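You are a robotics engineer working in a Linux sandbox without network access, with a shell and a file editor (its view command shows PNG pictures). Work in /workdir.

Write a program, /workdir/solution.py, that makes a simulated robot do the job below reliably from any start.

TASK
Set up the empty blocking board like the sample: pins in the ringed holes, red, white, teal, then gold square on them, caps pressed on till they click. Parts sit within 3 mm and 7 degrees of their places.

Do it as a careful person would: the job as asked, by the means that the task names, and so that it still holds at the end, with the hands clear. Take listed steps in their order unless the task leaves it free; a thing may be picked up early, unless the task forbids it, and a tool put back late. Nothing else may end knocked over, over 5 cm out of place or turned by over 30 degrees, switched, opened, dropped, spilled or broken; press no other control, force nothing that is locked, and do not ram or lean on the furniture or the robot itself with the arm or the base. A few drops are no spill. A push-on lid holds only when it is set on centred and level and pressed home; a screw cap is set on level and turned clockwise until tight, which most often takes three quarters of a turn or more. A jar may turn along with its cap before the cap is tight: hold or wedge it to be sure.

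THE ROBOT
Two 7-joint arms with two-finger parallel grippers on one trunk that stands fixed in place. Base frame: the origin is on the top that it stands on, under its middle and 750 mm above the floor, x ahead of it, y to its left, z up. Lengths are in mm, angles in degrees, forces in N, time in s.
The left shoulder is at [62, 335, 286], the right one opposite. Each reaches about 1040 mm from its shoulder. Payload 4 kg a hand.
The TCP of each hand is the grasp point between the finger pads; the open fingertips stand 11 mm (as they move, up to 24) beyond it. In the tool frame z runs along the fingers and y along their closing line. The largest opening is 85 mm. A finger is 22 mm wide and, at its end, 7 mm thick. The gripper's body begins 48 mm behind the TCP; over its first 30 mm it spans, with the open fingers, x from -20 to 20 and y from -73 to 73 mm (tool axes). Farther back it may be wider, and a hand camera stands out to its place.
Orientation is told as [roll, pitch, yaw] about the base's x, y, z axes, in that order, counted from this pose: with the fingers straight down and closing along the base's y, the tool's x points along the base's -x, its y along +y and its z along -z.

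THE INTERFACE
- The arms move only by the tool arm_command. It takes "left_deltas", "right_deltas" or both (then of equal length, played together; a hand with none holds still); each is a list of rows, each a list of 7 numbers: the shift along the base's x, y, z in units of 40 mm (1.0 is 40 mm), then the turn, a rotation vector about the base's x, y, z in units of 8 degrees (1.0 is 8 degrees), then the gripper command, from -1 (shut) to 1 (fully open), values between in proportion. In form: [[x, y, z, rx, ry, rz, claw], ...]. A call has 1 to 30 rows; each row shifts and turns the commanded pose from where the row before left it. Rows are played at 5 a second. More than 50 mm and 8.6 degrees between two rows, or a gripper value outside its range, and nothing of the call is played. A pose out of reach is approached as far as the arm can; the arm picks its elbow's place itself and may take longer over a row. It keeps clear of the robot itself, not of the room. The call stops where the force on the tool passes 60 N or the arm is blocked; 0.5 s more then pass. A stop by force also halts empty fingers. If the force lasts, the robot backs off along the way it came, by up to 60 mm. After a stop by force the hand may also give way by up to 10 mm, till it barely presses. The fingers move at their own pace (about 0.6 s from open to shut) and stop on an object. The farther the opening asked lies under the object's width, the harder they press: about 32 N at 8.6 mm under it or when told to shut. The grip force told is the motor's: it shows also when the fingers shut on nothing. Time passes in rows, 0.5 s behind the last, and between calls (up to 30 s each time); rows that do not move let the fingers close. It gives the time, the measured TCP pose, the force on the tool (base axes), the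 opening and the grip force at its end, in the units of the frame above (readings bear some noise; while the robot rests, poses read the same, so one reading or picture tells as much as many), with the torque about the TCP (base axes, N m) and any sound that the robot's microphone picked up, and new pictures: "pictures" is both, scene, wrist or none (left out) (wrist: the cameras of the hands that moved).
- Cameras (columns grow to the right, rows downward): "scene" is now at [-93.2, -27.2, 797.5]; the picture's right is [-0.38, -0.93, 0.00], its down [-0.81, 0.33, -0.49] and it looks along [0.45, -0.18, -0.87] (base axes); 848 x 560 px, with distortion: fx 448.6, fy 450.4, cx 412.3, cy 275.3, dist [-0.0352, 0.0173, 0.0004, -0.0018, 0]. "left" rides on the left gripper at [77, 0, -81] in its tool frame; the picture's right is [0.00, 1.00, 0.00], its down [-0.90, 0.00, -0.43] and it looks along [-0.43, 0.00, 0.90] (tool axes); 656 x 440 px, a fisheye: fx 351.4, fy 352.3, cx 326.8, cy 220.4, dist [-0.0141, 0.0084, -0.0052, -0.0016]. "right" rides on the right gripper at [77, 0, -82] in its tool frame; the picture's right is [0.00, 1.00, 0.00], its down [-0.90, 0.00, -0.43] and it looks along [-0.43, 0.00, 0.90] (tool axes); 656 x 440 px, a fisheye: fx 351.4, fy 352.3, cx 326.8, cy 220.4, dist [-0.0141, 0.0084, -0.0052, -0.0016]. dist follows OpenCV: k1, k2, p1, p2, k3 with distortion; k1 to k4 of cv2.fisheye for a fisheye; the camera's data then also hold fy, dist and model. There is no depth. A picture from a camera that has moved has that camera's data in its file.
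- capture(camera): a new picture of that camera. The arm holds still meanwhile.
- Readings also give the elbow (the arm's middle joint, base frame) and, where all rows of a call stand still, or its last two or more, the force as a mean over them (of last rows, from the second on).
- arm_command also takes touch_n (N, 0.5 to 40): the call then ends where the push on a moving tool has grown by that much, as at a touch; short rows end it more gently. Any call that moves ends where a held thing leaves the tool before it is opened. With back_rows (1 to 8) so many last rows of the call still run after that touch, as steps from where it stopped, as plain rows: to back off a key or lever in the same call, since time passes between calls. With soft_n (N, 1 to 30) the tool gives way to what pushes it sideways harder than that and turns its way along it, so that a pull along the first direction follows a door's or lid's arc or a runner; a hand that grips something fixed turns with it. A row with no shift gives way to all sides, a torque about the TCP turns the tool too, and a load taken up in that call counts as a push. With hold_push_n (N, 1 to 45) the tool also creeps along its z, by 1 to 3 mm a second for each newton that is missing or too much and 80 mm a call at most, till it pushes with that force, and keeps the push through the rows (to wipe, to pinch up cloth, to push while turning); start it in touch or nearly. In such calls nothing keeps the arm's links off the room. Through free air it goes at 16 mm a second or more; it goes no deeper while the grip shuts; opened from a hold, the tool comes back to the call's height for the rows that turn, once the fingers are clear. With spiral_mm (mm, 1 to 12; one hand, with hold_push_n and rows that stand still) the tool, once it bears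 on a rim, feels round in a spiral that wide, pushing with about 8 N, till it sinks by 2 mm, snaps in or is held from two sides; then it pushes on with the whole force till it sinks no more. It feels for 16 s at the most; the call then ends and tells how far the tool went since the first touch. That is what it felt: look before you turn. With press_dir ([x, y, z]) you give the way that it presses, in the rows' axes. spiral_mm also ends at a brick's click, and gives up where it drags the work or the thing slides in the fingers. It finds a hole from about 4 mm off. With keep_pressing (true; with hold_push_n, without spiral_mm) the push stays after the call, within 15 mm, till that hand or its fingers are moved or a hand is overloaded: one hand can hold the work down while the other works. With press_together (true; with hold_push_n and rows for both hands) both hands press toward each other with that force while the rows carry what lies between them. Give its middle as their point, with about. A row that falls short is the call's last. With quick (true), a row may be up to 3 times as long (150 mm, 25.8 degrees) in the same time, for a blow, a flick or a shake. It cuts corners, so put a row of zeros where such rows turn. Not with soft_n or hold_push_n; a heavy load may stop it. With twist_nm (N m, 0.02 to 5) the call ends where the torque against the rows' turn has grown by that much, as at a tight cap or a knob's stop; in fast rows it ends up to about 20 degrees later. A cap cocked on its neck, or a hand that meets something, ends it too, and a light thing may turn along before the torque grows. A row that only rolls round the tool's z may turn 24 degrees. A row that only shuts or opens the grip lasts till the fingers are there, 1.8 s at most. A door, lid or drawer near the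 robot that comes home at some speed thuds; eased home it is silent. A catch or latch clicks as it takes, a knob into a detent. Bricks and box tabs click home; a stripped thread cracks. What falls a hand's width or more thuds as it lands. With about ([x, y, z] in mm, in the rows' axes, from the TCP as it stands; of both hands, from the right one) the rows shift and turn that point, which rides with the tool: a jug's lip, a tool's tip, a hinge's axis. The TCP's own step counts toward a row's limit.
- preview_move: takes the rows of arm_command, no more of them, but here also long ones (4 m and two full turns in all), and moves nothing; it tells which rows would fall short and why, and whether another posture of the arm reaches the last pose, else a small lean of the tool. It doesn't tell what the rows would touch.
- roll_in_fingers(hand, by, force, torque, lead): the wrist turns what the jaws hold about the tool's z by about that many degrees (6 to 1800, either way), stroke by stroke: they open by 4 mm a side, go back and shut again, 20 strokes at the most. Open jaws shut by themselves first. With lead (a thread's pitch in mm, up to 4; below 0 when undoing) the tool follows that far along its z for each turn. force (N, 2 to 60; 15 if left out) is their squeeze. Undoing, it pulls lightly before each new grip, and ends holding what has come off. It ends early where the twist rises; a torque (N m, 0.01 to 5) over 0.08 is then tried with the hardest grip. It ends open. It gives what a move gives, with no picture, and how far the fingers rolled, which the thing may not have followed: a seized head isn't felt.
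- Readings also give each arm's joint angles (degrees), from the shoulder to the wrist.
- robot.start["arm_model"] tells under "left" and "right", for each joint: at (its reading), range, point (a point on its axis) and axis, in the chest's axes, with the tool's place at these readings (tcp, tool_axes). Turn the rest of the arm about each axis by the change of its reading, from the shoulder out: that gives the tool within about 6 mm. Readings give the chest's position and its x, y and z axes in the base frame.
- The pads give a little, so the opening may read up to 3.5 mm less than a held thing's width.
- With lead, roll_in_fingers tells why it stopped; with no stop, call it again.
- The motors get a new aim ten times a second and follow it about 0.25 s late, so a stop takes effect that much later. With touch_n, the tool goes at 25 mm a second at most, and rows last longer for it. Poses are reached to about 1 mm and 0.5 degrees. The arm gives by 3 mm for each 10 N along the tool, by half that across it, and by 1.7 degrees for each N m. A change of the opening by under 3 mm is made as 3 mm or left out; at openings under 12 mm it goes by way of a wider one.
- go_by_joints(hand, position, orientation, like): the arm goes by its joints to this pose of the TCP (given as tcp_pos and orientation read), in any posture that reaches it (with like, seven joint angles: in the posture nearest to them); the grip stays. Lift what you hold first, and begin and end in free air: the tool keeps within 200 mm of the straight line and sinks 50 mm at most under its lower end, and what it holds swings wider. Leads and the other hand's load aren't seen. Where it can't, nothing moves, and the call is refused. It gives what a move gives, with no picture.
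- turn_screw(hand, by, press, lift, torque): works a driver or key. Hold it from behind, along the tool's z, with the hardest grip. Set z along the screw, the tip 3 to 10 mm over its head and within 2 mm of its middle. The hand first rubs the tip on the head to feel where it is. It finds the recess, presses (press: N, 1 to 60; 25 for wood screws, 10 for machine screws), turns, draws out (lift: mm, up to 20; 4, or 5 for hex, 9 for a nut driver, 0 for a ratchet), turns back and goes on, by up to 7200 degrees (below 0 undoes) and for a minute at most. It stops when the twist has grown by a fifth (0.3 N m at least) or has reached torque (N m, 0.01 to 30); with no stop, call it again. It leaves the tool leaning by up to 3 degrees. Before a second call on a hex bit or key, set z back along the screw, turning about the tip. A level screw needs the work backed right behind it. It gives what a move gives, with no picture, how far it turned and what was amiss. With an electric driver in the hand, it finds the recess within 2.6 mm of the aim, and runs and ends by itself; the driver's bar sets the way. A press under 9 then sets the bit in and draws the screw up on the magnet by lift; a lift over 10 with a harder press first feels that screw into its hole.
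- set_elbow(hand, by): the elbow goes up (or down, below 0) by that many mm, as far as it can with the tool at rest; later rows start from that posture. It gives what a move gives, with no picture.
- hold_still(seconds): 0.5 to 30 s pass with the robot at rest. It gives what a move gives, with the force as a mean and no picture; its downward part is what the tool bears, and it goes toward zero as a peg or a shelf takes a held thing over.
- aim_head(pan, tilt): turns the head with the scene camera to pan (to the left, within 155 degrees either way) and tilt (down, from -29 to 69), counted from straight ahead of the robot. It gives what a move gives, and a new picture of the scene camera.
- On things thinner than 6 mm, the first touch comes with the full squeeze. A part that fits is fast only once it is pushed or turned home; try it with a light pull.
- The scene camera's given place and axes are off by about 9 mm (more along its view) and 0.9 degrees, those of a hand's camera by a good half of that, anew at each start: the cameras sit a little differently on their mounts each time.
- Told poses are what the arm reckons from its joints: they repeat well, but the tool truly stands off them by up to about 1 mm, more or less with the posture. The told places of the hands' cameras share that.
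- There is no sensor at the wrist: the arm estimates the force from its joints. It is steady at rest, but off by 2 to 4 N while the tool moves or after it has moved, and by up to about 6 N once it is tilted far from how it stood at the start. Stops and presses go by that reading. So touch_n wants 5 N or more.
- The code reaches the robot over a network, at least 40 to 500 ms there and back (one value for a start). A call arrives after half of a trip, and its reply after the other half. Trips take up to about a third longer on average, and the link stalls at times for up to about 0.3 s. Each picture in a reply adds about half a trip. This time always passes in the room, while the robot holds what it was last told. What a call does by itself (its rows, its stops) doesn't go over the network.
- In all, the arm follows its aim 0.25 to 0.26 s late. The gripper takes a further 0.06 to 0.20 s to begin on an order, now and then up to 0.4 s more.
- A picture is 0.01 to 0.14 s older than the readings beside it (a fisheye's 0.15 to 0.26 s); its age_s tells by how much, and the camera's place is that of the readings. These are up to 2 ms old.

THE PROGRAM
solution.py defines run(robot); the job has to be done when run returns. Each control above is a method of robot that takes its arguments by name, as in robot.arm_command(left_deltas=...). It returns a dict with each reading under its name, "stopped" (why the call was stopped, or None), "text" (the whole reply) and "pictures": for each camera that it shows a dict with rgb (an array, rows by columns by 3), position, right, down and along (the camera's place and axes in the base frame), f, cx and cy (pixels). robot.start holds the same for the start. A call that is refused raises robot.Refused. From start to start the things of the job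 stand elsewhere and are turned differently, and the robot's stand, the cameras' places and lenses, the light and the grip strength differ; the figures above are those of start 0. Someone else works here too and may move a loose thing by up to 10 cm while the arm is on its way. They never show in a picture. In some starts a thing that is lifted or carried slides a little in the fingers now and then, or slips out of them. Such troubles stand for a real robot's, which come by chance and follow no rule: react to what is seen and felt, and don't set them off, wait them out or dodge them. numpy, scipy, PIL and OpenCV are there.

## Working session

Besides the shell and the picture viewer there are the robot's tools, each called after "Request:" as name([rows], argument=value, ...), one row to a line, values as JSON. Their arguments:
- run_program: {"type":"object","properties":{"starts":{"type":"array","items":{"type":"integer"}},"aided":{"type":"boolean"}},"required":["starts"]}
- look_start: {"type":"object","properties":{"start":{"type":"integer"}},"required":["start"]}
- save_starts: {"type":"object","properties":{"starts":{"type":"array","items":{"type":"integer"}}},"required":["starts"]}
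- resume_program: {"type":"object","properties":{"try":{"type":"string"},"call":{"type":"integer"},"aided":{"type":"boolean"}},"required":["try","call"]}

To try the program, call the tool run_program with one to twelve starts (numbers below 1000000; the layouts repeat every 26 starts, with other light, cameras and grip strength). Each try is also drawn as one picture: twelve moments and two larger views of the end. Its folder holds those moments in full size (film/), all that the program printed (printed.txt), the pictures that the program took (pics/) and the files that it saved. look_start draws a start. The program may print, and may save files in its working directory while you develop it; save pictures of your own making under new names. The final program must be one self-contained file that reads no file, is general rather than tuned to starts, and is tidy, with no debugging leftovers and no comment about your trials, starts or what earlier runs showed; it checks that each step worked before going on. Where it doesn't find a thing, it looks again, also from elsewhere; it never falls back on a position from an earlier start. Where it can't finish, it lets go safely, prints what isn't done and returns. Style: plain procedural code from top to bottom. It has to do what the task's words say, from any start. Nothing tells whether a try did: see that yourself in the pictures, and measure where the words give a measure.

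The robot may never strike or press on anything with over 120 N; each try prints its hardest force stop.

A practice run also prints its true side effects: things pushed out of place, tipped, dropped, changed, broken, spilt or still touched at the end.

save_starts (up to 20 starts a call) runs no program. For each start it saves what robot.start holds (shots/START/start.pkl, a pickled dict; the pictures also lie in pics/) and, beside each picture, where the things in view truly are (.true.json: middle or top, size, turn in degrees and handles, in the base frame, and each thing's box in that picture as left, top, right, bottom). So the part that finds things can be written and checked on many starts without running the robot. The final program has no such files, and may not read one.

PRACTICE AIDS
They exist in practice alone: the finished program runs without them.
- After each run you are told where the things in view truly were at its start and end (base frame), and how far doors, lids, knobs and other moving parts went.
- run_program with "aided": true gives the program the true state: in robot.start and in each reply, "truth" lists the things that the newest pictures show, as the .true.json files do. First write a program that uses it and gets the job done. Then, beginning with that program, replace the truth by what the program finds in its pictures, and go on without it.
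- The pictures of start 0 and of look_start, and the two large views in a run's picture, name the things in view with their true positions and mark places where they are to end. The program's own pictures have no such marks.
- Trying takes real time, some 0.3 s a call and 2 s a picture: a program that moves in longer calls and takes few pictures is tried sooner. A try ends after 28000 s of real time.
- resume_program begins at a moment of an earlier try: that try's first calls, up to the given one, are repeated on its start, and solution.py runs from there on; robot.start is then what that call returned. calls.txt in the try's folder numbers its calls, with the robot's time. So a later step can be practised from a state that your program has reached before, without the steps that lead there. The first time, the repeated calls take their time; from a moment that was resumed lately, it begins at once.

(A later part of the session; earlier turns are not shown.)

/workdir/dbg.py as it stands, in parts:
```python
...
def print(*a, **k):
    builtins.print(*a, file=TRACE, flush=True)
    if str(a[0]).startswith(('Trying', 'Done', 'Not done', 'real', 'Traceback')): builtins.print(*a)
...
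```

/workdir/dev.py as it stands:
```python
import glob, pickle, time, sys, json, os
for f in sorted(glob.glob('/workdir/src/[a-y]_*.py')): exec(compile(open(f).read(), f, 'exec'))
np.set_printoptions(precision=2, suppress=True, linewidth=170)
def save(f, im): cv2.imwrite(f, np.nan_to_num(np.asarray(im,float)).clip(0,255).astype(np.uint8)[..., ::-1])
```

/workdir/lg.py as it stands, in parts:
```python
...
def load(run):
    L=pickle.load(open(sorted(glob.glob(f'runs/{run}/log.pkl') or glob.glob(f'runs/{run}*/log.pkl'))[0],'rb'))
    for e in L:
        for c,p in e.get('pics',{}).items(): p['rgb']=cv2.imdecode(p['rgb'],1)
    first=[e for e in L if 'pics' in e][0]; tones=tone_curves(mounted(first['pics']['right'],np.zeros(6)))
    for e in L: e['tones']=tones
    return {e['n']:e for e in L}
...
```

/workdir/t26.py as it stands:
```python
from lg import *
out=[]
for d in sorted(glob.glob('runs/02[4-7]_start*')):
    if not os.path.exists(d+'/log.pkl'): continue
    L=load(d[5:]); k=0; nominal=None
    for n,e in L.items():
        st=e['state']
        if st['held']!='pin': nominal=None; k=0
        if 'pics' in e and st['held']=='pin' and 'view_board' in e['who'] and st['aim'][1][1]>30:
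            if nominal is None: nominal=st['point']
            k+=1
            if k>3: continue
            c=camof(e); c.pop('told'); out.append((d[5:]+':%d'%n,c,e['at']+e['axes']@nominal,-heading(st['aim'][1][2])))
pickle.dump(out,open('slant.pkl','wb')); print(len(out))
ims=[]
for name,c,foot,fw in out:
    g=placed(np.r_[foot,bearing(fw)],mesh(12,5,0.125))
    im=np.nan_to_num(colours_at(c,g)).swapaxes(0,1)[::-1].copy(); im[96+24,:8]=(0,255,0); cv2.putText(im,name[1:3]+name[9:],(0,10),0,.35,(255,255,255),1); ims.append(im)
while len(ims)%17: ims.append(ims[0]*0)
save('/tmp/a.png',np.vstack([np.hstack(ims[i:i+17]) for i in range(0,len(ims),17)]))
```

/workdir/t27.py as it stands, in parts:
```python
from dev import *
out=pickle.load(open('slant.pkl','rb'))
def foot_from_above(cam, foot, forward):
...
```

Request:
run_program(starts=[512,513,514,521,523,524,526,527,532,230], aided=true)

```text
start 512: the program ran to its end; ended at 508 s after 306 calls; force stops 0; side effects: none; picture: runs/029_start512/film.png
truly, at the start (base frame, mm): blocking board middle [430.0, -234.0, 11.0], turned -97.0 degrees; blocking pin middle [539.0, -130.0, 36.0], turned 78.0 degrees; blocking pin middle [548.0, -86.0, 36.0], turned 78.0 degrees; blocking pin middle [558.0, -42.0, 36.0], turned 78.0 degrees; blocking pin middle [568.0, 2.0, 36.0], turned 78.0 degrees; granny square middle [204.0, -329.0, 19.0], turned 26.0 degrees; granny square middle [324.0, -371.0, 19.0], turned 26.0 degrees; granny square middle [243.0, -410.0, 19.0], turned 26.0 degrees; granny square middle [285.0, -290.0, 19.0], turned 26.0 degrees; pin cap middle [601.0, -164.0, 7.0], turned 110.0 degrees; pin cap middle [647.0, 94.0, 7.0], turned 149.0 degrees; pin cap middle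 [578.0, -205.0, 7.0], turned -106.0 degrees; pin cap middle [398.0, 93.0, 7.0], turned -116.0 degrees; rubber stamp middle [382.0, 28.0, 39.0], turned 45.0 degrees; pin rack middle [553.0, -64.0, 10.0], turned 78.0 degrees; kitchen scale middle [460.0, 219.0, 9.0], turned 45.0 degrees
truly, at the end (base frame, mm): blocking board middle [430.0, -234.0, 11.0], turned -97.0 degrees; blocking pin middle [446.0, -255.0, 38.0], turned 77.0 degrees; blocking pin middle [409.0, -250.0, 38.0], turned -33.0 degrees; blocking pin middle [451.0, -217.0, 38.0], turned 77.0 degrees; blocking pin middle [414.0, -212.0, 38.0], turned 149.0 degrees; granny square middle [204.0, -329.0, 19.0], turned 26.0 degrees; granny square middle [324.0, -371.0, 19.0], turned 26.0 degrees; granny square middle [243.0, -410.0, 19.0], turned 26.0 degrees; granny square middle [285.0, -290.0, 19.0], turned 26.0 degrees; pin cap middle [601.0, -164.0, 7.0], turned 110.0 degrees; pin cap middle [647.0, 94.0, 7.0], turned 149.0 degrees; pin cap middle [578.0, -205.0, 7.0], turned -106.0 degrees; pin cap middle [398.0, 93.0, 7.0], turned -116.0 degrees; zero key middle [260.0, -72.0, 25.0], slid to -0.0 (shut 0.0, open 2.0); pin rack middle [553.0, -64.0, 10.0], turned 78.0 degrees; drying stand middle [264.0, -350.0, 8.0], turned 26.0 degrees
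truly, parts that move: zero key slides from 0 (shut) to 2 (open) mm: -0 at the start, -0 to -0 on the way, -0 at the end; count key slides from 0 (shut) to 2 (open) mm: -0 at the start, -0 to -0 on the way, -0 at the end; press lever turns from 0 (shut) to 65 (open) degrees: -0 at the start, -0 to -0 on the way, -0 at the end; kitchen scale tare button slides from 0 (shut) to 2 (open) mm: -0 at the start, -0 to -0 on the way, -0 at the end
injected pin 2 [373.4, -222.6, 151.6]
Trying again: the pin is not in the hand.
injected pin 6 [470.6, -110.6, 157.8]
Trying again: the pin is not in the hand.
Done
real 1033

start 513: the program ran to its end; ended at 410 s after 245 calls; force stops 0; side effects: none; picture: runs/029_start513/film.png
truly, at the start (base frame, mm): blocking board middle [441.0, -250.0, 11.0], turned 139.0 degrees; blocking pin middle [536.0, -120.0, 36.0], turned 82.0 degrees; blocking pin middle [542.0, -75.0, 36.0], turned 82.0 degrees; blocking pin middle [549.0, -31.0, 36.0], turned 82.0 degrees; blocking pin middle [555.0, 14.0, 36.0], turned 82.0 degrees; granny square middle [189.0, -344.0, 19.0], turned 63.0 degrees; granny square middle [310.0, -304.0, 19.0], turned 63.0 degrees; granny square middle [270.0, -384.0, 19.0], turned 63.0 degrees; granny square middle [229.0, -263.0, 19.0], turned 63.0 degrees; pin cap middle [369.0, -85.0, 7.0], turned -32.0 degrees; pin cap middle [590.0, -171.0, 7.0], turned -40.0 degrees; pin cap middle [465.0, 25.0, 7.0], turned 178.0 degrees; pin cap middle [478.0, -157.0, 7.0], turned -131.0 degrees; rubber stamp middle [382.0, 28.0, 39.0], turned 45.0 degrees; zero key middle [260.0, -72.0, 25.0], slid to -0.0 (shut 0.0, open 2.0); index card middle [290.0, 120.0, 0.0], turned 135.0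 degrees
truly, at the end (base frame, mm): blocking board middle [442.0, -250.0, 11.0], turned 139.0 degrees; blocking pin middle [468.0, -248.0, 38.0], turned 107.0 degrees; blocking pin middle [443.0, -277.0, 38.0], turned 82.0 degrees; blocking pin middle [415.0, -252.0, 38.0], turned 13.0 degrees; blocking pin middle [440.0, -223.0, 38.0], turned 82.0 degrees; granny square middle [189.0, -344.0, 19.0], turned 63.0 degrees; granny square middle [310.0, -304.0, 19.0], turned 63.0 degrees; granny square middle [270.0, -384.0, 19.0], turned 63.0 degrees; granny square middle [229.0, -263.0, 19.0], turned 63.0 degrees; pin cap middle [369.0, -85.0, 7.0], turned -32.0 degrees; pin cap middle [590.0, -171.0, 7.0], turned -40.0 degrees; pin cap middle [465.0, 25.0, 7.0], turned 178.0 degrees; pin cap middle [478.0, -157.0, 7.0], turned -131.0 degrees; pin rack middle [546.0, -52.0, 10.0], turned 82.0 degrees; drying stand middle [250.0, -324.0, 8.0], turned 63.0 degrees; zero key middle [260.0, -72.0, 25.0], slid to -0.0 (shut 0.0, open 2.0)
truly, parts that move: zero key slides from 0 (shut) to 2 (open) mm: -0 at the start, -0 to -0 on the way, -0 at the end; press ram slides from 0 (shut) to 24 (open) mm: -0 at the start, -0 to -0 on the way, -0 at the end; count key slides from 0 (shut) to 2 (open) mm: -0 at the start, -0 to -0 on the way, -0 at the end; kitchen scale tare button slides from 0 (shut) to 2 (open) mm: -0 at the start, -0 to -0 on the way, -0 at the end
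injected pin 3 [383.9, -240.3, 152.0]
Trying again: the pin is not in the hand.
injected pin 6 [554.9, 16.5, 93.9]
Trying again: the pin is not in the hand.
Done
real 885

start 514: the program ran to its end; ended at 397 s after 265 calls; force stops 0; side effects: none; picture: runs/029_start514/film.png
truly, at the start (base frame, mm): blocking board middle [371.0, -150.0, 11.0], turned 57.0 degrees; blocking pin middle [491.0, -116.0, 36.0], turned 34.0 degrees; blocking pin middle [528.0, -90.0, 36.0], turned 34.0 degrees; blocking pin middle [565.0, -65.0, 36.0], turned 34.0 degrees; blocking pin middle [603.0, -40.0, 36.0], turned 34.0 degrees; granny square middle [232.0, -413.0, 19.0], turned 80.0 degrees; granny square middle [337.0, -341.0, 19.0], turned 80.0 degrees; granny square middle [321.0, -429.0, 19.0], turned 80.0 degrees; granny square middle [248.0, -325.0, 19.0], turned 80.0 degrees; pin cap middle [318.0, -32.0, 7.0], turned 7.0 degrees; pin cap middle [610.0, -172.0, 7.0], turned -85.0 degrees; pin cap middle [463.0, -252.0, 7.0], turned 36.0 degrees; pin cap middle [518.0, -203.0, 7.0], turned 94.0 degrees; pin rack middle [547.0, -78.0, 10.0], turned 34.0 degrees; rubber stamp middle [382.0, 28.0, 39.0], turned 45.0 degrees; kitchen scale tare button middle [559.0, 197.0, 19.0], slid to -0.0 (shut 0.0, open 2.0)
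truly, at the end (base frame, mm): blocking board middle [371.0, -151.0, 11.0], turned 57.0 degrees; blocking pin middle [377.0, -177.0, 38.0], turned 35.0 degrees; blocking pin middle [397.0, -145.0, 38.0], turned 35.0 degrees; blocking pin middle [476.0, -110.0, 23.0], turned 35.0 degrees; blocking pin middle [603.0, -39.0, 36.0], turned 34.0 degrees; granny square middle [232.0, -413.0, 19.0], turned 80.0 degrees; granny square middle [337.0, -341.0, 19.0], turned 80.0 degrees; granny square middle [321.0, -429.0, 19.0], turned 80.0 degrees; granny square middle [248.0, -325.0, 19.0], turned 80.0 degrees; pin cap middle [318.0, -32.0, 7.0], turned 7.0 degrees; pin cap middle [610.0, -172.0, 7.0], turned -85.0 degrees; pin cap middle [463.0, -252.0, 7.0], turned 36.0 degrees; pin cap middle [518.0, -203.0, 7.0], turned 94.0 degrees; pin rack middle [547.0, -78.0, 10.0], turned 34.0 degrees; rubber stamp middle [382.0, 28.0, 39.0], turned 45.0 degrees; zero key middle [260.0, -72.0, 25.0], slid to -0.0 (shut 0.0, open 2.0)
truly, parts that move: kitchen scale tare button slides from 0 (shut) to 2 (open) mm: -0 at the start, -0 to -0 on the way, -0 at the end; zero key slides from 0 (shut) to 2 (open) mm: -0 at the start, -0 to -0 on the way, -0 at the end; count key slides from 0 (shut) to 2 (open) mm: -0 at the start, -0 to -0 on the way, -0 at the end; press lever turns from 0 (shut) to 65 (open) degrees: -0 at the start, -0 to -0 on the way, -0 at the end
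injected pin 3 [375.7, -96.2, 158.0]
Trying again: the pin is not in the hand.
Trying again: the fingers did not get round the pin.
Trying again: the pin was not found.
Trying again: the pin was not found.
Not done the pin was not found
real 857

start 521: the program ran to its end; ended at 459 s after 306 calls; force stops 0; side effects: none; picture: runs/029_start521/film.png
truly, at the start (base frame, mm): blocking board middle [401.0, -162.0, 11.0], turned 23.0 degrees; blocking pin middle [506.0, -68.0, 36.0], turned 31.0 degrees; blocking pin middle [545.0, -45.0, 36.0], turned 31.0 degrees; blocking pin middle [583.0, -22.0, 36.0], turned 31.0 degrees; blocking pin middle [622.0, 2.0, 36.0], turned 31.0 degrees; granny square middle [232.0, -386.0, 19.0], turned 60.0 degrees; granny square middle [355.0, -354.0, 19.0], turned 60.0 degrees; granny square middle [310.0, -432.0, 19.0], turned 60.0 degrees; granny square middle [277.0, -309.0, 19.0], turned 60.0 degrees; pin cap middle [447.0, -299.0, 7.0], turned 66.0 degrees; pin cap middle [436.0, -18.0, 7.0], turned -99.0 degrees; pin cap middle [672.0, 66.0, 7.0], turned -5.0 degrees; pin cap middle [702.0, -29.0, 7.0], turned -80.0 degrees; rubber stamp middle [382.0, 28.0, 39.0], turned 45.0 degrees; pin rack middle [564.0, -33.0, 10.0], turned 31.0 degrees; kitchen scale middle [460.0, 219.0, 9.0], turned 45.0 degrees
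truly, at the end (base frame, mm): blocking board middle [401.0, -162.0, 11.0], turned 23.0 degrees; blocking pin middle [426.0, -172.0, 38.0], turned 31.0 degrees; blocking pin middle [391.0, -187.0, 38.0], turned 73.0 degrees; blocking pin middle [411.0, -137.0, 38.0], turned 139.0 degrees; blocking pin middle [376.0, -152.0, 38.0], turned 31.0 degrees; granny square middle [232.0, -386.0, 19.0], turned 60.0 degrees; granny square middle [355.0, -354.0, 19.0], turned 60.0 degrees; granny square middle [310.0, -432.0, 19.0], turned 60.0 degrees; granny square middle [277.0, -309.0, 19.0], turned 60.0 degrees; pin cap middle [447.0, -299.0, 7.0], turned 66.0 degrees; pin cap middle [436.0, -18.0, 7.0], turned -99.0 degrees; pin cap middle [672.0, 66.0, 7.0], turned -5.0 degrees; pin cap middle [702.0, -29.0, 7.0], turned -80.0 degrees; zero key middle [260.0, -72.0, 25.0], slid to -0.0 (shut 0.0, open 2.0); count key middle [232.0, -100.0, 25.0], slid to -0.0 (shut 0.0, open 2.0); row counter middle [233.0, -78.0, 12.0], turned 45.0 degrees
truly, parts that move: press ram slides from 0 (shut) to 24 (open) mm: -0 at the start, -0 to -0 on the way, -0 at the end; zero key slides from 0 (shut) to 2 (open) mm: -0 at the start, -0 to -0 on the way, -0 at the end; count key slides from 0 (shut) to 2 (open) mm: -0 at the start, -0 to -0 on the way, -0 at the end; kitchen scale tare button slides from 0 (shut) to 2 (open) mm: -0 at the start, -0 to -0 on the way, -0 at the end; press lever turns from 0 (shut) to 65 (open) degrees: -0 at the start, -0 to -0 on the way, -0 at the end
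injected pin 2 [371.0, -112.7, 152.1]
Trying again: the pin is not in the hand.
injected pin 5 [371.3, -112.9, 157.6]
Trying again: the pin is not in the hand.
Done
real 1094

start 523: the program ran to its end; ended at 489 s after 309 calls; force stops 0; side effects: none; picture: runs/029_start523/film.png
truly, at the start (base frame, mm): blocking board middle [385.0, -194.0, 11.0], turned -42.0 degrees; blocking pin middle [541.0, -97.0, 36.0], turned 61.0 degrees; blocking pin middle [563.0, -58.0, 36.0], turned 61.0 degrees; blocking pin middle [585.0, -19.0, 36.0], turned 61.0 degrees; blocking pin middle [607.0, 20.0, 36.0], turned 61.0 degrees; granny square middle [192.0, -369.0, 19.0], turned 59.0 degrees; granny square middle [315.0, -337.0, 19.0], turned 59.0 degrees; granny square middle [269.0, -415.0, 19.0], turned 59.0 degrees; granny square middle [238.0, -291.0, 19.0], turned 59.0 degrees; pin cap middle [414.0, 80.0, 7.0], turned -179.0 degrees; pin cap middle [709.0, 74.0, 7.0], turned 86.0 degrees; pin cap middle [284.0, -32.0, 7.0], turned 40.0 degrees; pin cap middle [418.0, -93.0, 7.0], turned -55.0 degrees; pin rack middle [574.0, -39.0, 10.0], turned 61.0 degrees; rubber stamp middle [382.0, 28.0, 39.0], turned 45.0 degrees; kitchen scale tare button middle [559.0, 197.0, 19.0], slid to -0.0 (shut 0.0, open 2.0)
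truly, at the end (base frame, mm): blocking board middle [385.0, -194.0, 11.0], turned -42.0 degrees; blocking pin middle [386.0, -220.0, 38.0], turned 69.0 degrees; blocking pin middle [412.0, -192.0, 38.0], turned 60.0 degrees; blocking pin middle [358.0, -195.0, 38.0], turned -179.0 degrees; blocking pin middle [384.0, -167.0, 38.0], turned 60.0 degrees; granny square middle [192.0, -369.0, 19.0], turned 59.0 degrees; granny square middle [315.0, -337.0, 19.0], turned 59.0 degrees; granny square middle [269.0, -415.0, 19.0], turned 59.0 degrees; granny square middle [238.0, -291.0, 19.0], turned 59.0 degrees; pin cap middle [414.0, 80.0, 7.0], turned -179.0 degrees; pin cap middle [709.0, 74.0, 7.0], turned 86.0 degrees; pin cap middle [284.0, -32.0, 7.0], turned 40.0 degrees; pin cap middle [418.0, -93.0, 7.0], turned -55.0 degrees; zero key middle [260.0, -72.0, 25.0], slid to -0.0 (shut 0.0, open 2.0); count key middle [232.0, -100.0, 25.0], slid to -0.0 (shut 0.0, open 2.0); row counter middle [233.0, -78.0, 12.0], turned 45.0 degrees
truly, parts that move: kitchen scale tare button slides from 0 (shut) to 2 (open) mm: -0 at the start, -0 to -0 on the way, -0 at the end; press lever turns from 0 (shut) to 65 (open) degrees: -0 at the start, -0 to -0 on the way, -0 at the end; zero key slides from 0 (shut) to 2 (open) mm: -0 at the start, -0 to -0 on the way, -0 at the end; count key slides from 0 (shut) to 2 (open) mm: -0 at the start, -0 to -0 on the way, -0 at the end
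injected pin 1 [334.2, -164.9, 152.2]
Trying again: the pin is not in the hand.
injected pin 5 [335.3, -165.4, 152.1]
Trying again: the pin is not in the hand.
Done
real 1043

start 524: the program ran to its end; ended at 551 s after 381 calls; force stops 0; side effects: none; picture: runs/029_start524/film.png
truly, at the start (base frame, mm): blocking board middle [424.0, -184.0, 11.0], turned 90.0 degrees; blocking pin middle [538.0, -115.0, 36.0], turned 30.0 degrees; blocking pin middle [577.0, -93.0, 36.0], turned 30.0 degrees; blocking pin middle [616.0, -70.0, 36.0], turned 30.0 degrees; blocking pin middle [655.0, -47.0, 36.0], turned 30.0 degrees; granny square middle [193.0, -358.0, 19.0], turned 61.0 degrees; granny square middle [315.0, -323.0, 19.0], turned 61.0 degrees; granny square middle [271.0, -401.0, 19.0], turned 61.0 degrees; granny square middle [236.0, -279.0, 19.0], turned 61.0 degrees; pin cap middle [423.0, -37.0, 7.0], turned -92.0 degrees; pin cap middle [348.0, -61.0, 7.0], turned -72.0 degrees; pin cap middle [451.0, -304.0, 7.0], turned 133.0 degrees; pin cap middle [537.0, -254.0, 7.0], turned -92.0 degrees; rubber stamp middle [382.0, 28.0, 39.0], turned 45.0 degrees; zero key middle [260.0, -72.0, 25.0], slid to -0.0 (shut 0.0, open 2.0); index card middle [290.0, 120.0, 0.0], turned 135.0 degrees
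truly, at the end (base frame, mm): blocking board middle [425.0, -184.0, 11.0], turned 90.0 degrees; blocking pin middle [444.0, -203.0, 38.0], turned 30.0 degrees; blocking pin middle [406.0, -203.0, 38.0], turned 29.0 degrees; blocking pin middle [444.0, -165.0, 38.0], turned -159.0 degrees; blocking pin middle [406.0, -165.0, 38.0], turned 30.0 degrees; granny square middle [193.0, -358.0, 19.0], turned 61.0 degrees; granny square middle [315.0, -323.0, 19.0], turned 61.0 degrees; granny square middle [271.0, -401.0, 19.0], turned 61.0 degrees; granny square middle [236.0, -279.0, 19.0], turned 61.0 degrees; pin cap middle [423.0, -37.0, 7.0], turned -92.0 degrees; pin cap middle [348.0, -61.0, 7.0], turned -72.0 degrees; pin cap middle [451.0, -304.0, 7.0], turned 133.0 degrees; pin cap middle [537.0, -254.0, 7.0], turned -92.0 degrees; zero key middle [260.0, -72.0, 25.0], slid to -0.0 (shut 0.0, open 2.0); count key middle [232.0, -100.0, 25.0], slid to -0.0 (shut 0.0, open 2.0); rubber stamp middle [382.0, 28.0, 39.0], turned 45.0 degrees
truly, parts that move: zero key slides from 0 (shut) to 2 (open) mm: -0 at the start, -0 to -0 on the way, -0 at the end; press ram slides from 0 (shut) to 24 (open) mm: -0 at the start, -0 to -0 on the way, -0 at the end; count key slides from 0 (shut) to 2 (open) mm: -0 at the start, -0 to -0 on the way, -0 at the end; kitchen scale tare button slides from 0 (shut) to 2 (open) mm: -0 at the start, -0 to -0 on the way, -0 at the end; press lever turns from 0 (shut) to 65 (open) degrees: -0 at the start, -0 to -0 on the way, -0 at the end
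injected pin 2 [577.6, -92.9, 93.7]
Trying again: the pin is not in the hand.
injected pin 4 [395.8, -134.3, 151.6]
Trying again: the pin is not in the hand.
Trying again: the pin did not go into its hole.
Trying again: the pin did not go into its hole.
Done
real 1203

start 526: the program ran to its end; ended at 555 s after 378 calls; force stops 0; side effects: none; picture: runs/029_start526/film.png
truly, at the start (base frame, mm): blocking board middle [435.0, -237.0, 11.0], turned -78.0 degrees; blocking pin middle [488.0, -18.0, 36.0], turned 33.0 degrees; blocking pin middle [526.0, 6.0, 36.0], turned 33.0 degrees; blocking pin middle [564.0, 31.0, 36.0], turned 33.0 degrees; blocking pin middle [602.0, 55.0, 36.0], turned 33.0 degrees; granny square middle [219.0, -392.0, 19.0], turned 81.0 degrees; granny square middle [322.0, -317.0, 19.0], turned 81.0 degrees; granny square middle [307.0, -406.0, 19.0], turned 81.0 degrees; granny square middle [233.0, -303.0, 19.0], turned 81.0 degrees; pin cap middle [314.0, -53.0, 7.0], turned -49.0 degrees; pin cap middle [331.0, -161.0, 7.0], turned -117.0 degrees; pin cap middle [354.0, -29.0, 7.0], turned 131.0 degrees; pin cap middle [626.0, -4.0, 7.0], turned -13.0 degrees; rubber stamp middle [382.0, 28.0, 39.0], turned 45.0 degrees; pin rack middle [545.0, 18.0, 10.0], turned 33.0 degrees; kitchen scale middle [460.0, 219.0, 9.0], turned 45.0 degrees
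truly, at the end (base frame, mm): blocking board middle [435.0, -237.0, 11.0], turned -78.0 degrees; blocking pin middle [458.0, -251.0, 38.0], turned 102.0 degrees; blocking pin middle [420.0, -259.0, 38.0], turned 33.0 degrees; blocking pin middle [450.0, -215.0, 38.0], turned 33.0 degrees; blocking pin middle [413.0, -222.0, 38.0], turned -166.0 degrees; granny square middle [219.0, -392.0, 19.0], turned 81.0 degrees; granny square middle [322.0, -317.0, 19.0], turned 81.0 degrees; granny square middle [307.0, -406.0, 19.0], turned 81.0 degrees; granny square middle [233.0, -303.0, 19.0], turned 81.0 degrees; pin cap middle [314.0, -53.0, 7.0], turned -49.0 degrees; pin cap middle [255.0, -182.0, 7.0], turned 171.0 degrees; pin cap middle [354.0, -29.0, 7.0], turned 131.0 degrees; pin cap middle [626.0, -4.0, 7.0], turned -13.0 degrees; drying stand middle [270.0, -354.0, 8.0], turned 81.0 degrees; zero key middle [260.0, -72.0, 25.0], slid to -0.0 (shut 0.0, open 2.0); count key middle [232.0, -100.0, 25.0], slid to -0.0 (shut 0.0, open 2.0)
truly, parts that move: press ram slides from 0 (shut) to 24 (open) mm: -0 at the start, -0 to -0 on the way, -0 at the end; zero key slides from 0 (shut) to 2 (open) mm: -0 at the start, -0 to -0 on the way, -0 at the end; count key slides from 0 (shut) to 2 (open) mm: -0 at the start, -0 to -0 on the way, -0 at the end; kitchen scale tare button slides from 0 (shut) to 2 (open) mm: -0 at the start, -0 to -0 on the way, -0 at the end; press lever turns from 0 (shut) to 65 (open) degrees: -0 at the start, -0 to -0 on the way, -0 at the end
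injected pin 1 [404.2, -188.4, 152.2]
Trying again: the pin is not in the hand.
injected pin 6 [479.2, -97.5, 157.8]
Trying again: the pin is not in the hand.
Trying again: the pin did not go into its hole.
Done
real 1274

start 527: the program ran to its end; ended at 466 s after 309 calls; force stops 0; side effects: none; picture: runs/029_start527/film.png
truly, at the start (base frame, mm): blocking board middle [395.0, -221.0, 11.0], turned -17.0 degrees; blocking pin middle [469.0, -50.0, 36.0], turned 49.0 degrees; blocking pin middle [498.0, -16.0, 36.0], turned 49.0 degrees; blocking pin middle [528.0, 18.0, 36.0], turned 49.0 degrees; blocking pin middle [558.0, 51.0, 36.0], turned 49.0 degrees; granny square middle [208.0, -401.0, 19.0], turned 60.0 degrees; granny square middle [331.0, -367.0, 19.0], turned 60.0 degrees; granny square middle [286.0, -446.0, 19.0], turned 60.0 degrees; granny square middle [253.0, -323.0, 19.0], turned 60.0 degrees; pin cap middle [479.0, -150.0, 7.0], turned 82.0 degrees; pin cap middle [615.0, -161.0, 7.0], turned 171.0 degrees; pin cap middle [657.0, -83.0, 7.0], turned -119.0 degrees; pin cap middle [529.0, -86.0, 7.0], turned -62.0 degrees; pin rack middle [513.0, 1.0, 10.0], turned 49.0 degrees; drying stand middle [270.0, -384.0, 8.0], turned 60.0 degrees; rubber stamp middle [382.0, 28.0, 39.0], turned 45.0 degrees
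truly, at the end (base frame, mm): blocking board middle [395.0, -221.0, 11.0], turned -17.0 degrees; blocking pin middle [407.0, -244.0, 38.0], turned -52.0 degrees; blocking pin middle [418.0, -208.0, 38.0], turned 152.0 degrees; blocking pin middle [371.0, -233.0, 38.0], turned 49.0 degrees; blocking pin middle [382.0, -197.0, 38.0], turned 49.0 degrees; granny square middle [208.0, -401.0, 19.0], turned 60.0 degrees; granny square middle [331.0, -367.0, 19.0], turned 60.0 degrees; granny square middle [286.0, -446.0, 19.0], turned 60.0 degrees; granny square middle [253.0, -323.0, 19.0], turned 60.0 degrees; pin cap middle [479.0, -150.0, 7.0], turned 82.0 degrees; pin cap middle [615.0, -161.0, 7.0], turned 171.0 degrees; pin cap middle [657.0, -83.0, 7.0], turned -119.0 degrees; pin cap middle [529.0, -86.0, 7.0], turned -62.0 degrees; zero key middle [260.0, -72.0, 25.0], slid to -0.0 (shut 0.0, open 2.0); count key middle [232.0, -100.0, 25.0], slid to -0.0 (shut 0.0, open 2.0); row counter middle [233.0, -78.0, 12.0], turned 45.0 degrees
truly, parts that move: press lever turns from 0 (shut) to 65 (open) degrees: -0 at the start, -0 to -0 on the way, -0 at the end; zero key slides from 0 (shut) to 2 (open) mm: -0 at the start, -0 to -0 on the way, -0 at the end; count key slides from 0 (shut) to 2 (open) mm: -0 at the start, -0 to -0 on the way, -0 at the end; kitchen scale tare button slides from 0 (shut) to 2 (open) mm: -0 at the start, -0 to -0 on the way, -0 at the end
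injected pin 1 [350.5, -181.6, 151.9]
Trying again: the pin is not in the hand.
injected pin 3 [423.9, -98.1, 158.2]
Trying again: the pin is not in the hand.
Trying again: the pin is not in the hand.
Done
real 1079

start 532: the program ran to its end; ended at 379 s after 261 calls; force stops 0; side effects: none; picture: runs/029_start532/film.png
truly, at the start (base frame, mm): blocking board middle [356.0, -184.0, 11.0], turned 158.0 degrees; blocking pin middle [500.0, -102.0, 36.0], turned 43.0 degrees; blocking pin middle [533.0, -71.0, 36.0], turned 43.0 degrees; blocking pin middle [566.0, -41.0, 36.0], turned 43.0 degrees; blocking pin middle [599.0, -10.0, 36.0], turned 43.0 degrees; granny square middle [193.0, -337.0, 19.0], turned 42.0 degrees; granny square middle [320.0, -343.0, 19.0], turned 42.0 degrees; granny square middle [253.0, -403.0, 19.0], turned 42.0 degrees; granny square middle [259.0, -276.0, 19.0], turned 42.0 degrees; pin cap middle [457.0, -266.0, 7.0], turned -95.0 degrees; pin cap middle [597.0, -195.0, 7.0], turned -72.0 degrees; pin cap middle [365.0, -54.0, 7.0], turned -169.0 degrees; pin cap middle [447.0, 69.0, 7.0], turned -38.0 degrees; pin rack middle [549.0, -56.0, 10.0], turned 43.0 degrees; rubber stamp middle [382.0, 28.0, 39.0], turned 45.0 degrees; kitchen scale tare button middle [559.0, 197.0, 19.0], slid to -0.0 (shut 0.0, open 2.0)
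truly, at the end (base frame, mm): blocking board middle [356.0, -184.0, 11.0], turned 158.0 degrees; blocking pin middle [367.0, -209.0, 38.0], turned 43.0 degrees; blocking pin middle [381.0, -173.0, 38.0], turned -131.0 degrees; blocking pin middle [332.0, -195.0, 38.0], turned 43.0 degrees; blocking pin middle [346.0, -159.0, 38.0], turned 52.0 degrees; granny square middle [193.0, -337.0, 19.0], turned 42.0 degrees; granny square middle [320.0, -343.0, 19.0], turned 42.0 degrees; granny square middle [253.0, -403.0, 19.0], turned 42.0 degrees; granny square middle [259.0, -276.0, 19.0], turned 42.0 degrees; pin cap middle [457.0, -266.0, 7.0], turned -95.0 degrees; pin cap middle [597.0, -195.0, 7.0], turned -72.0 degrees; pin cap middle [365.0, -54.0, 7.0], turned -169.0 degrees; pin cap middle [447.0, 69.0, 7.0], turned -38.0 degrees; zero key middle [260.0, -72.0, 25.0], slid to -0.0 (shut 0.0, open 2.0); count key middle [232.0, -100.0, 25.0], slid to -0.0 (shut 0.0, open 2.0); row counter middle [233.0, -78.0, 12.0], turned 45.0 degrees
truly, parts that move: kitchen scale tare button slides from 0 (shut) to 2 (open) mm: -0 at the start, -0 to -0 on the way, -0 at the end; zero key slides from 0 (shut) to 2 (open) mm: -0 at the start, -0 to -0 on the way, -0 at the end; count key slides from 0 (shut) to 2 (open) mm: -0 at the start, -0 to -0 on the way, -0 at the end; press lever turns from 0 (shut) to 65 (open) degrees: -0 at the start, -0 to -0 on the way, -0 at the end
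injected pin 2 [316.2, -142.2, 151.8]
Trying again: the pin is not in the hand.
injected pin 5 [423.2, -98.8, 157.6]
Trying again: the pin is not in the hand.
Done
real 869

start 230: the program ran to its end; ended at 812 s after 508 calls; force stops 0; side effects: none; picture: runs/029_start230/film.png
truly, at the start (base frame, mm): blocking board middle [396.0, -236.0, 11.0], turned 141.0 degrees; blocking pin middle [506.0, -82.0, 36.0], turned 46.0 degrees; blocking pin middle [537.0, -50.0, 36.0], turned 46.0 degrees; blocking pin middle [568.0, -17.0, 36.0], turned 46.0 degrees; blocking pin middle [599.0, 16.0, 36.0], turned 46.0 degrees; granny square middle [185.0, -381.0, 19.0], turned 64.0 degrees; granny square middle [306.0, -340.0, 19.0], turned 64.0 degrees; granny square middle [266.0, -421.0, 19.0], turned 64.0 degrees; granny square middle [225.0, -300.0, 19.0], turned 64.0 degrees; pin cap middle [470.0, -121.0, 7.0], turned -151.0 degrees; pin cap middle [282.0, -123.0, 7.0], turned 151.0 degrees; pin cap middle [644.0, -96.0, 7.0], turned 47.0 degrees; pin cap middle [714.0, -6.0, 7.0], turned 69.0 degrees; pin rack middle [552.0, -33.0, 10.0], turned 46.0 degrees; rubber stamp middle [382.0, 28.0, 39.0], turned 45.0 degrees; kitchen scale tare button middle [559.0, 197.0, 19.0], slid to -0.0 (shut 0.0, open 2.0)
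truly, at the end (base frame, mm): blocking board middle [395.0, -234.0, 11.0], turned 139.0 degrees; blocking pin middle [397.0, -261.0, 38.0], turned 45.0 degrees; blocking pin middle [422.0, -232.0, 38.0], turned 45.0 degrees; blocking pin middle [368.0, -236.0, 38.0], turned 82.0 degrees; blocking pin middle [393.0, -207.0, 38.0], turned 45.0 degrees; granny square middle [185.0, -381.0, 19.0], turned 64.0 degrees; granny square middle [306.0, -340.0, 19.0], turned 64.0 degrees; granny square middle [266.0, -421.0, 19.0], turned 64.0 degrees; granny square middle [225.0, -300.0, 19.0], turned 64.0 degrees; pin cap middle [470.0, -121.0, 7.0], turned -151.0 degrees; pin cap middle [282.0, -123.0, 7.0], turned 151.0 degrees; pin cap middle [644.0, -96.0, 7.0], turned 47.0 degrees; pin cap middle [714.0, -6.0, 7.0], turned 69.0 degrees; zero key middle [260.0, -72.0, 25.0], slid to -0.0 (shut 0.0, open 2.0); count key middle [232.0, -100.0, 25.0], slid to -0.0 (shut 0.0, open 2.0); row counter middle [233.0, -78.0, 12.0], turned 45.0 degrees
truly, parts that move: kitchen scale tare button slides from 0 (shut) to 2 (open) mm: -0 at the start, -0 to -0 on the way, -0 at the end; press lever turns from 0 (shut) to 65 (open) degrees: -0 at the start, -0 to -0 on the way, -0 at the end; zero key slides from 0 (shut) to 2 (open) mm: -0 at the start, -0 to -0 on the way, -0 at the end; count key slides from 0 (shut) to 2 (open) mm: -0 at the start, -0 to -0 on the way, -0 at the end
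injected pin 3 [415.6, -145.7, 158.2]
Trying again: the pin is not in the hand.
Trying again: the pin is not in the hand.
Trying again: the pin did not go into its hole.
Trying again: the pin did not go into its hole.
Trying again: the pin did not go to the bottom of its hole.
injected pin 9 [571.4, -8.4, 157.5]
Trying again: the pin is not in the hand.
Done
real 1696
```

```bash
cd /workdir; for s in 514 524 526 230 513 532; do echo == $s; grep -E "^(rod|in hand|thread|Trying|depth|top|end)" runs/029_start$s/trace.txt | cut -c1-110 | sed 's/\([0-9]\.[0-9][0-9]\)[0-9]*/\1/g' | awk '/Trying/{f=1} f' | head -64 | tr '\n' ';' | sed 's/in hand/h/g; s/thread/t/g; s/  */ /g'; echo; done
```

```text
== 514
Trying again: the pin is not in the hand.;rod 1.00 [424.91 -84.11 3. 1. 0.08 0. ];end 0.39 31.75 0.0 [0.28 0.31];end 0.34 31.25 0.0 [0.21 0.79];end 0.32 31.75 -0.25 [0.3 0.68];Trying again: the fingers did not get round the pin.;rod 0.62 [461.33 -90.52 27.02 0.23 0.08 -0.97];Trying again: the pin was not found.;rod 0.62 [461.14 -90.17 27.07 0.23 0.06 -0.97];Trying again: the pin was not found.;rod 0.62 [461.43 -90.56 27.13 0.22 0.07 -0.97];
== 524
Trying again: the pin is not in the hand.;h [-0.16 -0. 65.6 ] [-0.62 -0.5 -0. ];h [-0.78 -0.5 65.93] [-0. -0.12 -0. ];t [0. 0.] False -8.25 ;depth -0.43;Trying again: the pin is not in the hand.;rod 0.57 [ 338.34 -146.03 3. 0.87 0.5 0. ];end 0.54 20.5 0.0 [0.7 1. ];end 0.51 20.5 0.25 [0.95 1. ];end 0.57 20.5 0.25 [0.75 1. ];h [-32.29 0. 56.28] [2.47 0. 2.47];h [-29.92 0. 58.86] [ 0. -0. 0.];t [0. 0.] True 0.18 ;h [-29.92 0. 58.86] [-0.44 -0. -0.44];t [0. 0.] True -0.08 ;h [-30.36 0. 58.42] [ 0.18 -0. 0.18];t [0. 0.] True -0.76 ;h [-30.18 0. 58.59] [-0.09 0. -0.09];t [0. 0.] True -0.45 ;h [-30.27 0. 58.5 ] [-0.09 0. -0.09];t [0. 0.]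 True -0.33 ;h [-30.36 0. 58.42] [0.09 0. 0.09];t [0. 0.] True -0.29 ;Trying again: the pin did not go into its hole.;h [-30.27 0. 58.5 ] [-0.18 -0. -0.18];h [-30.55 0. 58.43] [-0. 0. 0.];t [0. 0.] True -0.50 ;h [-30.55 0. 58.43] [ 0. -0. 0.];t [0. 0.] True -0.56 ;h [-30.55 0. 58.43] [0. 0. 0.];t [0. 0.] True -0.69 ;h [-30.55 0. 58.43] [0. 0. 0.];t [0. 0.] True -0.72 ;h [-30.55 0. 58.43] [0. 0. 0.];t [0. 0.] True -0.24 ;h [-30.55 0. 58.43] [-0.26 -0. -0.27];t [0. 0.] True 0.09 ;Trying again: the pin did not go into its hole.;h [-30.81 0. 58.16] [ 0.09 -0. 0.09];h [-30.35 0. 57.88] [-0.35 0. -0.35];t [0. 0.] True 0.25 ;h [-30.7 0. 57.52] [ 0.09 -0. 0.09];t [0. 0.] True 0.27 ;h [-30.61 0. 57.61] [-0.09 -0. -0.09];t [0. 0.] True 0.26 ;h [-30.7 0. 57.52] [-2.93 -0.01 -2.91];t [0. 0.] False -8.12 ;depth 0.05;top True -0.54;h [ 0.23 0. 65.9 ] [ 0. -0.87 -0. ];h [ 0.24 -0.88 66.05] [-0. 0.12 0. ];t [0. 0.] False -8.63 ;depth 0.05;
== 526
Trying again: the pin is not in the hand.;rod 0.55 [ 354.8 -144.14 3. -0.5 -0.86 0. ];end 0.38 17.25 0.75 [0.82 0.95];end 0.28 17.0 0.75 [1.14 1. ];end 0.45 17.75 0.75 [0.93 0.83];h [-31.31 0. 56.22] None;h [-31.4 0. 56.31] [0.88 0. 0.88];t [0. 0.] False -8.38 ;depth 0.51;top True -1.37;h [-0.67 0. 65.8 ] [ 0.13 -0.25 0. ];h [-0.55 -0.25 66.23] [-0.13 -0.25 0. ];t [0. 0.] False -8.77 ;depth -0.32;h [-0.17 0. 65.6 ] [-0. -0.25 0. ];h [-0.17 -0.25 65.64] [0. 0. 0.];t [0. 0.] False -7.92 ;depth -0.03;Trying again: the pin is not in the hand.;rod 0.99 [ 560.99 -115.39 3. 0.92 0.4 0. ];end 0.27 17.75 1.25 [0.96 1.04];end 0.43 18.5 0.5 [1.56 0.99];end 0.22 18.75 1.0 [1.29 0.83];end 0.34 18.0 1.0 [0.86 0.99];h [-31.08 -0. 56.39] [ 3.19 -0. 3.18];h [-28.25 -0. 59.93] [ 0.27 -0. 0.26];t [0. 0.] True 0.23 ;h [-27.98 -0. 60.19] [ 0.18 -0. 0.18];t [0. 0.]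 True -0.07 ;h [-27.8 -0. 60.37] [-0.27 0. -0.27];t [0. 0.] True -0.04 ;h [-28.07 -0. 60.1 ] [-0.18 0. -0.18];t [0. 0.] True -0.00 ;h [-28.25 -0. 59.93] [ 0.09 -0. 0.09];t [0. 0.] True -0.08 ;h [-28.16 -0. 60.02] [-0.27 0. -0.27];t [0. 0.] True -0.27 ;Trying again: the pin did not go into its hole.;h [-28.42 -0. 59.75] [ 0.18 -0. 0.18];h [-28.5 -0. 60.18] [-2.92 0.01 -2.91];t [0. 0.] False -8.20 ;depth 0.25;top True -1.30;
== 230
Trying again: the pin is not in the hand.;rod 0.98 [ 439.64 -121.02 3. 0.78 0.62 0. ];Trying again: the pin is not in the hand.;rod 0.98 [ 435.28 -120.25 3. -0.78 -0.63 0. ];end 0.47 19.5 0.25 [0.88 0.99];end 0.29 19.25 0.5 [0.77 1. ];end 0.28 20.0 0.25 [0.87 1. ];h [-30.68 0. 55.99] [-2.93 -0.01 -2.9 ];h [-32.62 -0.02 52.11] [-3.08 -0.01 -3.1 ];t [0. 0.] True 0.02 ;h [-35.7 -0.03 49. ] [-1.85 -0. -1.86];t [0. 0.] True 0.42 ;h [-37.55 -0.03 47.14] None;t [0. 0.] True 1.13 ;h [-37.55 -0.03 47.14] [-1.24 0. -1.23];t [0. 0.] True 1.05 ;h [-38.8 -0.03 45.91] [-0.79 0. -0.8 ];t [0. 0.] True 1.26 ;h [-39.59 -0.03 45.11] [-0.8 -0. -0.8];t [0. 0.] True 1.24 ;Trying again: the pin did not go into its hole.;h [-40.39 -0.03 44.32] [-0.09 -0. -0.09];h [-41.26 -0.03 45.02] None;t [0. 0.] True -0.36 ;h [-41.26 -0.03 45.02] None;t [0. 0.] True -0.91 ;h [-41.26 -0.03 45.02] [-0.44 0. -0.44];t [0. 0.] True -0.35 ;h [-41.7 -0.03 44.58] None;t [0. 0.] True -1.08 ;h [-41.7 -0.03 44.58] [-0. 0. -0.];t [0. 0.] True -1.17 ;h [-41.7 -0.03 44.58] None;t [0. 0.] True -1.86 ;Trying again: the pin did not go into its hole.;h [-41.7 -0.03 44.58] None;h [-40.26 -0.03 43.13] [0.09 0. 0.09];t [0. 0.] True 0.17 ;h [-40.17 -0.03 43.22] [-0.53 -0. -0.53];t [0. 0.] True -0.85 ;h [-40.7 -0.03 42.69] [-0.27 -0. -0.27];t [0. 0.] True -0.95 ;h [-40.97 -0.03 42.43] None;t [0. 0.] False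 -6.54 ;depth 9.43;Trying again: the pin did not go to the bottom of its hole.;rod 0.52 [ 480.56 -108.09 23. 0.76 0.65 0. ];end 0.23 42.5 0.25 [0.59 1. ];end 0.07 41.25 2.5 [0.24 1. ];end 0.27 42.75 0.0 [0.34 1. ];end 0.51 42.75 0.25 [0.26 1. ];end 0.08 40.0 0.0 [0.22 1. ];end 0.03 40.0 0.75 [1.01 1.09];h [-31.86 -0. 56.77] [ 1.58 -0.01 1.6 ];h [-29.9 -0.01 57.99] [0.27 0. 0.27];t [0. 0.] False -7.54 ;depth 0.69;top True -1.21;Trying again: the pin is not in the hand.;h [-0.45 0. 65.8 ] [ 0. -0. 0.];h [-0.45 -0. 65.95] [-0.25 -0. -0. ];t [0. 0.] False -8.24 ;depth -0.25;
== 513
Trying again: the pin is not in the hand.;rod 0.58 [ 430.81 -232.86 25. -0.94 -0.34 0. ];end 0.63 23.0 -0.5 [0.41 0.37];end 0.61 22.75 -0.75 [0.21 0.85];end 0.76 23.0 -0.5 [0.39 0.22];h [-32.11 0. 56.44] [-1.15 0. -1.15];h [-33.36 -0. 55.39] [0.09 0. 0.09];t [0. 0.] False -8.08 ;depth -0.35;top True -0.04;Trying again: the pin is not in the hand.;h [-0.56 -0. 66.6 ] [-0.37 -0.63 -0. ];h [-0.94 -0.62 65.98] [-1.5 -0.38 -0. ];t [0. 0.] False -7.39 ;depth -0.18;
== 532
Trying again: the pin is not in the hand.;rod 0.60 [ 273.39 -144.94 3. 0.98 -0.21 0. ];end 0.54 24.25 0.0 [0.39 0.41];end 0.44 24.5 0.25 [0.12 0.62];end 0.40 24.0 -0.25 [0.56 0.87];h [-32.09 -0. 56.12] [-0.27 -0. -0.26];h [-31.79 -0. 55.29] [-0.79 -0. -0.8 ];t [0. 0.] False -8.05 ;depth 0.48;top True -0.99;Trying again: the pin is not in the hand.;rod 0.58 [461.54 -78.97 32. 0. 0. 1. ];h [-0.32 0. 66.4 ] [1.38 0.62 0. ];h [ 1.05 0.62 66.25] [-0. 0.12 -0. ];t [0. 0.] False -7.43 ;depth 0.05;h [ 0.28 0. 66.1 ] [-0.5 0.88 -0. ];h [-0.21 0.88 65.96] [-0.12 0. -0. ];t [0. 0.] False -7.48 ;depth -0.05;
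```

```bash
cd /workdir; sed -i "s/02\[4-7\]_start/029_start/; s/if k>3: continue/if k>2: continue/; s/slant.pkl/slant2.pkl/" t26.py; python3 t26.py; sed -i "s/slant.pkl/'+sys.argv[1]+'/" t27.py; python3 t27.py slant2.pkl; python3 -c "
import pickle; print([o[0][9:] for o in pickle.load(open('slant2.pkl','rb'))])"; grep -n "stand_pin_up\|close_in" runs/029_start514/trace.txt | tail -12 | cut -c1-260
```

```text
28
['230:215', '230:222', '230:448', '230:455', '512:159', '512:166', '512:283', '512:290', '513:184', '513:191', '521:155', '521:162', '521:258', '521:265', '523:127', '523:134', '523:252', '523:259', '524:197', '524:204', '526:147', '526:154', '526:301', '526:308', '527:234', '527:241', '532:156', '532:163']
147:  #173 stand_pin_up/feel/push t 248.4 [483.4, -120.1, 44.0] [0.1, 0.2, -55.4] F [1.2, -0.7, 1.1] w 5.9 39.7 J [26, 42, 0, 100, 0, 38, 99] stopped in row 3 (right hand): the force on the tool changed by as much as was asked; the   
148:  #174 stand_pin_up/release/grip t 249.9 [483.3, -120.1, 44.0] [0.1, 0.2, -55.4] F [1.8, -0.3, 0.0] w 14.1 0.1 J [26, 42, 0, 100, 0, 38, 99]   
149:  #175 job/set_pin/stand_pin_up t 251.0 [483.3, -120.0, 69.0] [0.1, 0.2, -55.4] F [1.2, 0.0, 1.1] w 14.1 0.1 J [26, 39, 0, 100, 0, 41, 98]   
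150:  #177 set_pin/stand_pin_up/travel t 254.2 [460.2, -83.5, 67.5] [0.3, -42.2, -55.5] F [1.0, 0.8, 9.9] w 25.9 0.0 J [70, 52, 22, 96, 28, 53, 50]   
151:  #178 close_in/feel/push t 255.4 [460.7, -82.8, 65.2] [0.7, -40.8, -55.5] F [0.1, 2.7, -2.0] w 25.9 0.0 J [69, 51, 22, 96, 28, 52, 51] stopped in row 2 (right hand): the force on the tool changed by as much as was asked; the   
152:  #179 close_in/feel/push t 256.4 [460.1, -82.8, 64.5] [0.6, -40.9, -55.5] F [2.0, 2.3, 0.2] w 25.9 0.0 J [69, 51, 21, 96, 29, 52, 51] stopped in row 3 (right hand): the force on the tool changed by as much as was asked; the   
161:  #188 close_in/feel/push t 273.8 [565.6, -65.2, 69.9] [0.4, 0.1, 124.3] F [1.6, -1.0, 0.7] w 30.0 0.0 J [28, 49, 1, 77, -1, 55, -83]   
175:  #206 close_in/feel/push t 301.5 [456.5, -91.7, 60.6] [-0.1, 0.0, -70.9] F [1.5, -0.8, -0.1] w 30.0 0.0 J [29, 39, -3, 102, 3, 39, 75]   
185:  #216 close_in/feel/push t 320.9 [565.5, -65.2, 69.8] [-0.1, -0.1, 124.8] F [1.2, -0.7, 0.6] w 30.0 0.0 J [28, 49, 1, 77, -1, 54, -82]   
199:  #234 close_in/feel/push t 348.5 [456.0, -91.6, 60.5] [0.0, -0.4, -76.7] F [1.6, -0.1, 0.6] w 30.0 0.0 J [30, 39, -2, 102, 2, 40, 70]   
209:  #244 close_in/feel/push t 367.8 [565.9, -65.0, 70.1] [0.0, -0.2, 124.5] F [0.5, -1.3, 2.3] w 30.0 0.0 J [28, 49, 1, 77, -1, 54, -82]   
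223:  #262 close_in/feel/push t 395.0 [457.2, -91.9, 60.1] [-0.5, 0.1, -73.1] F [0.5, -2.0, 0.0] w 30.0 0.1 J [28, 39, -4, 101, 3, 40, 74]   
```

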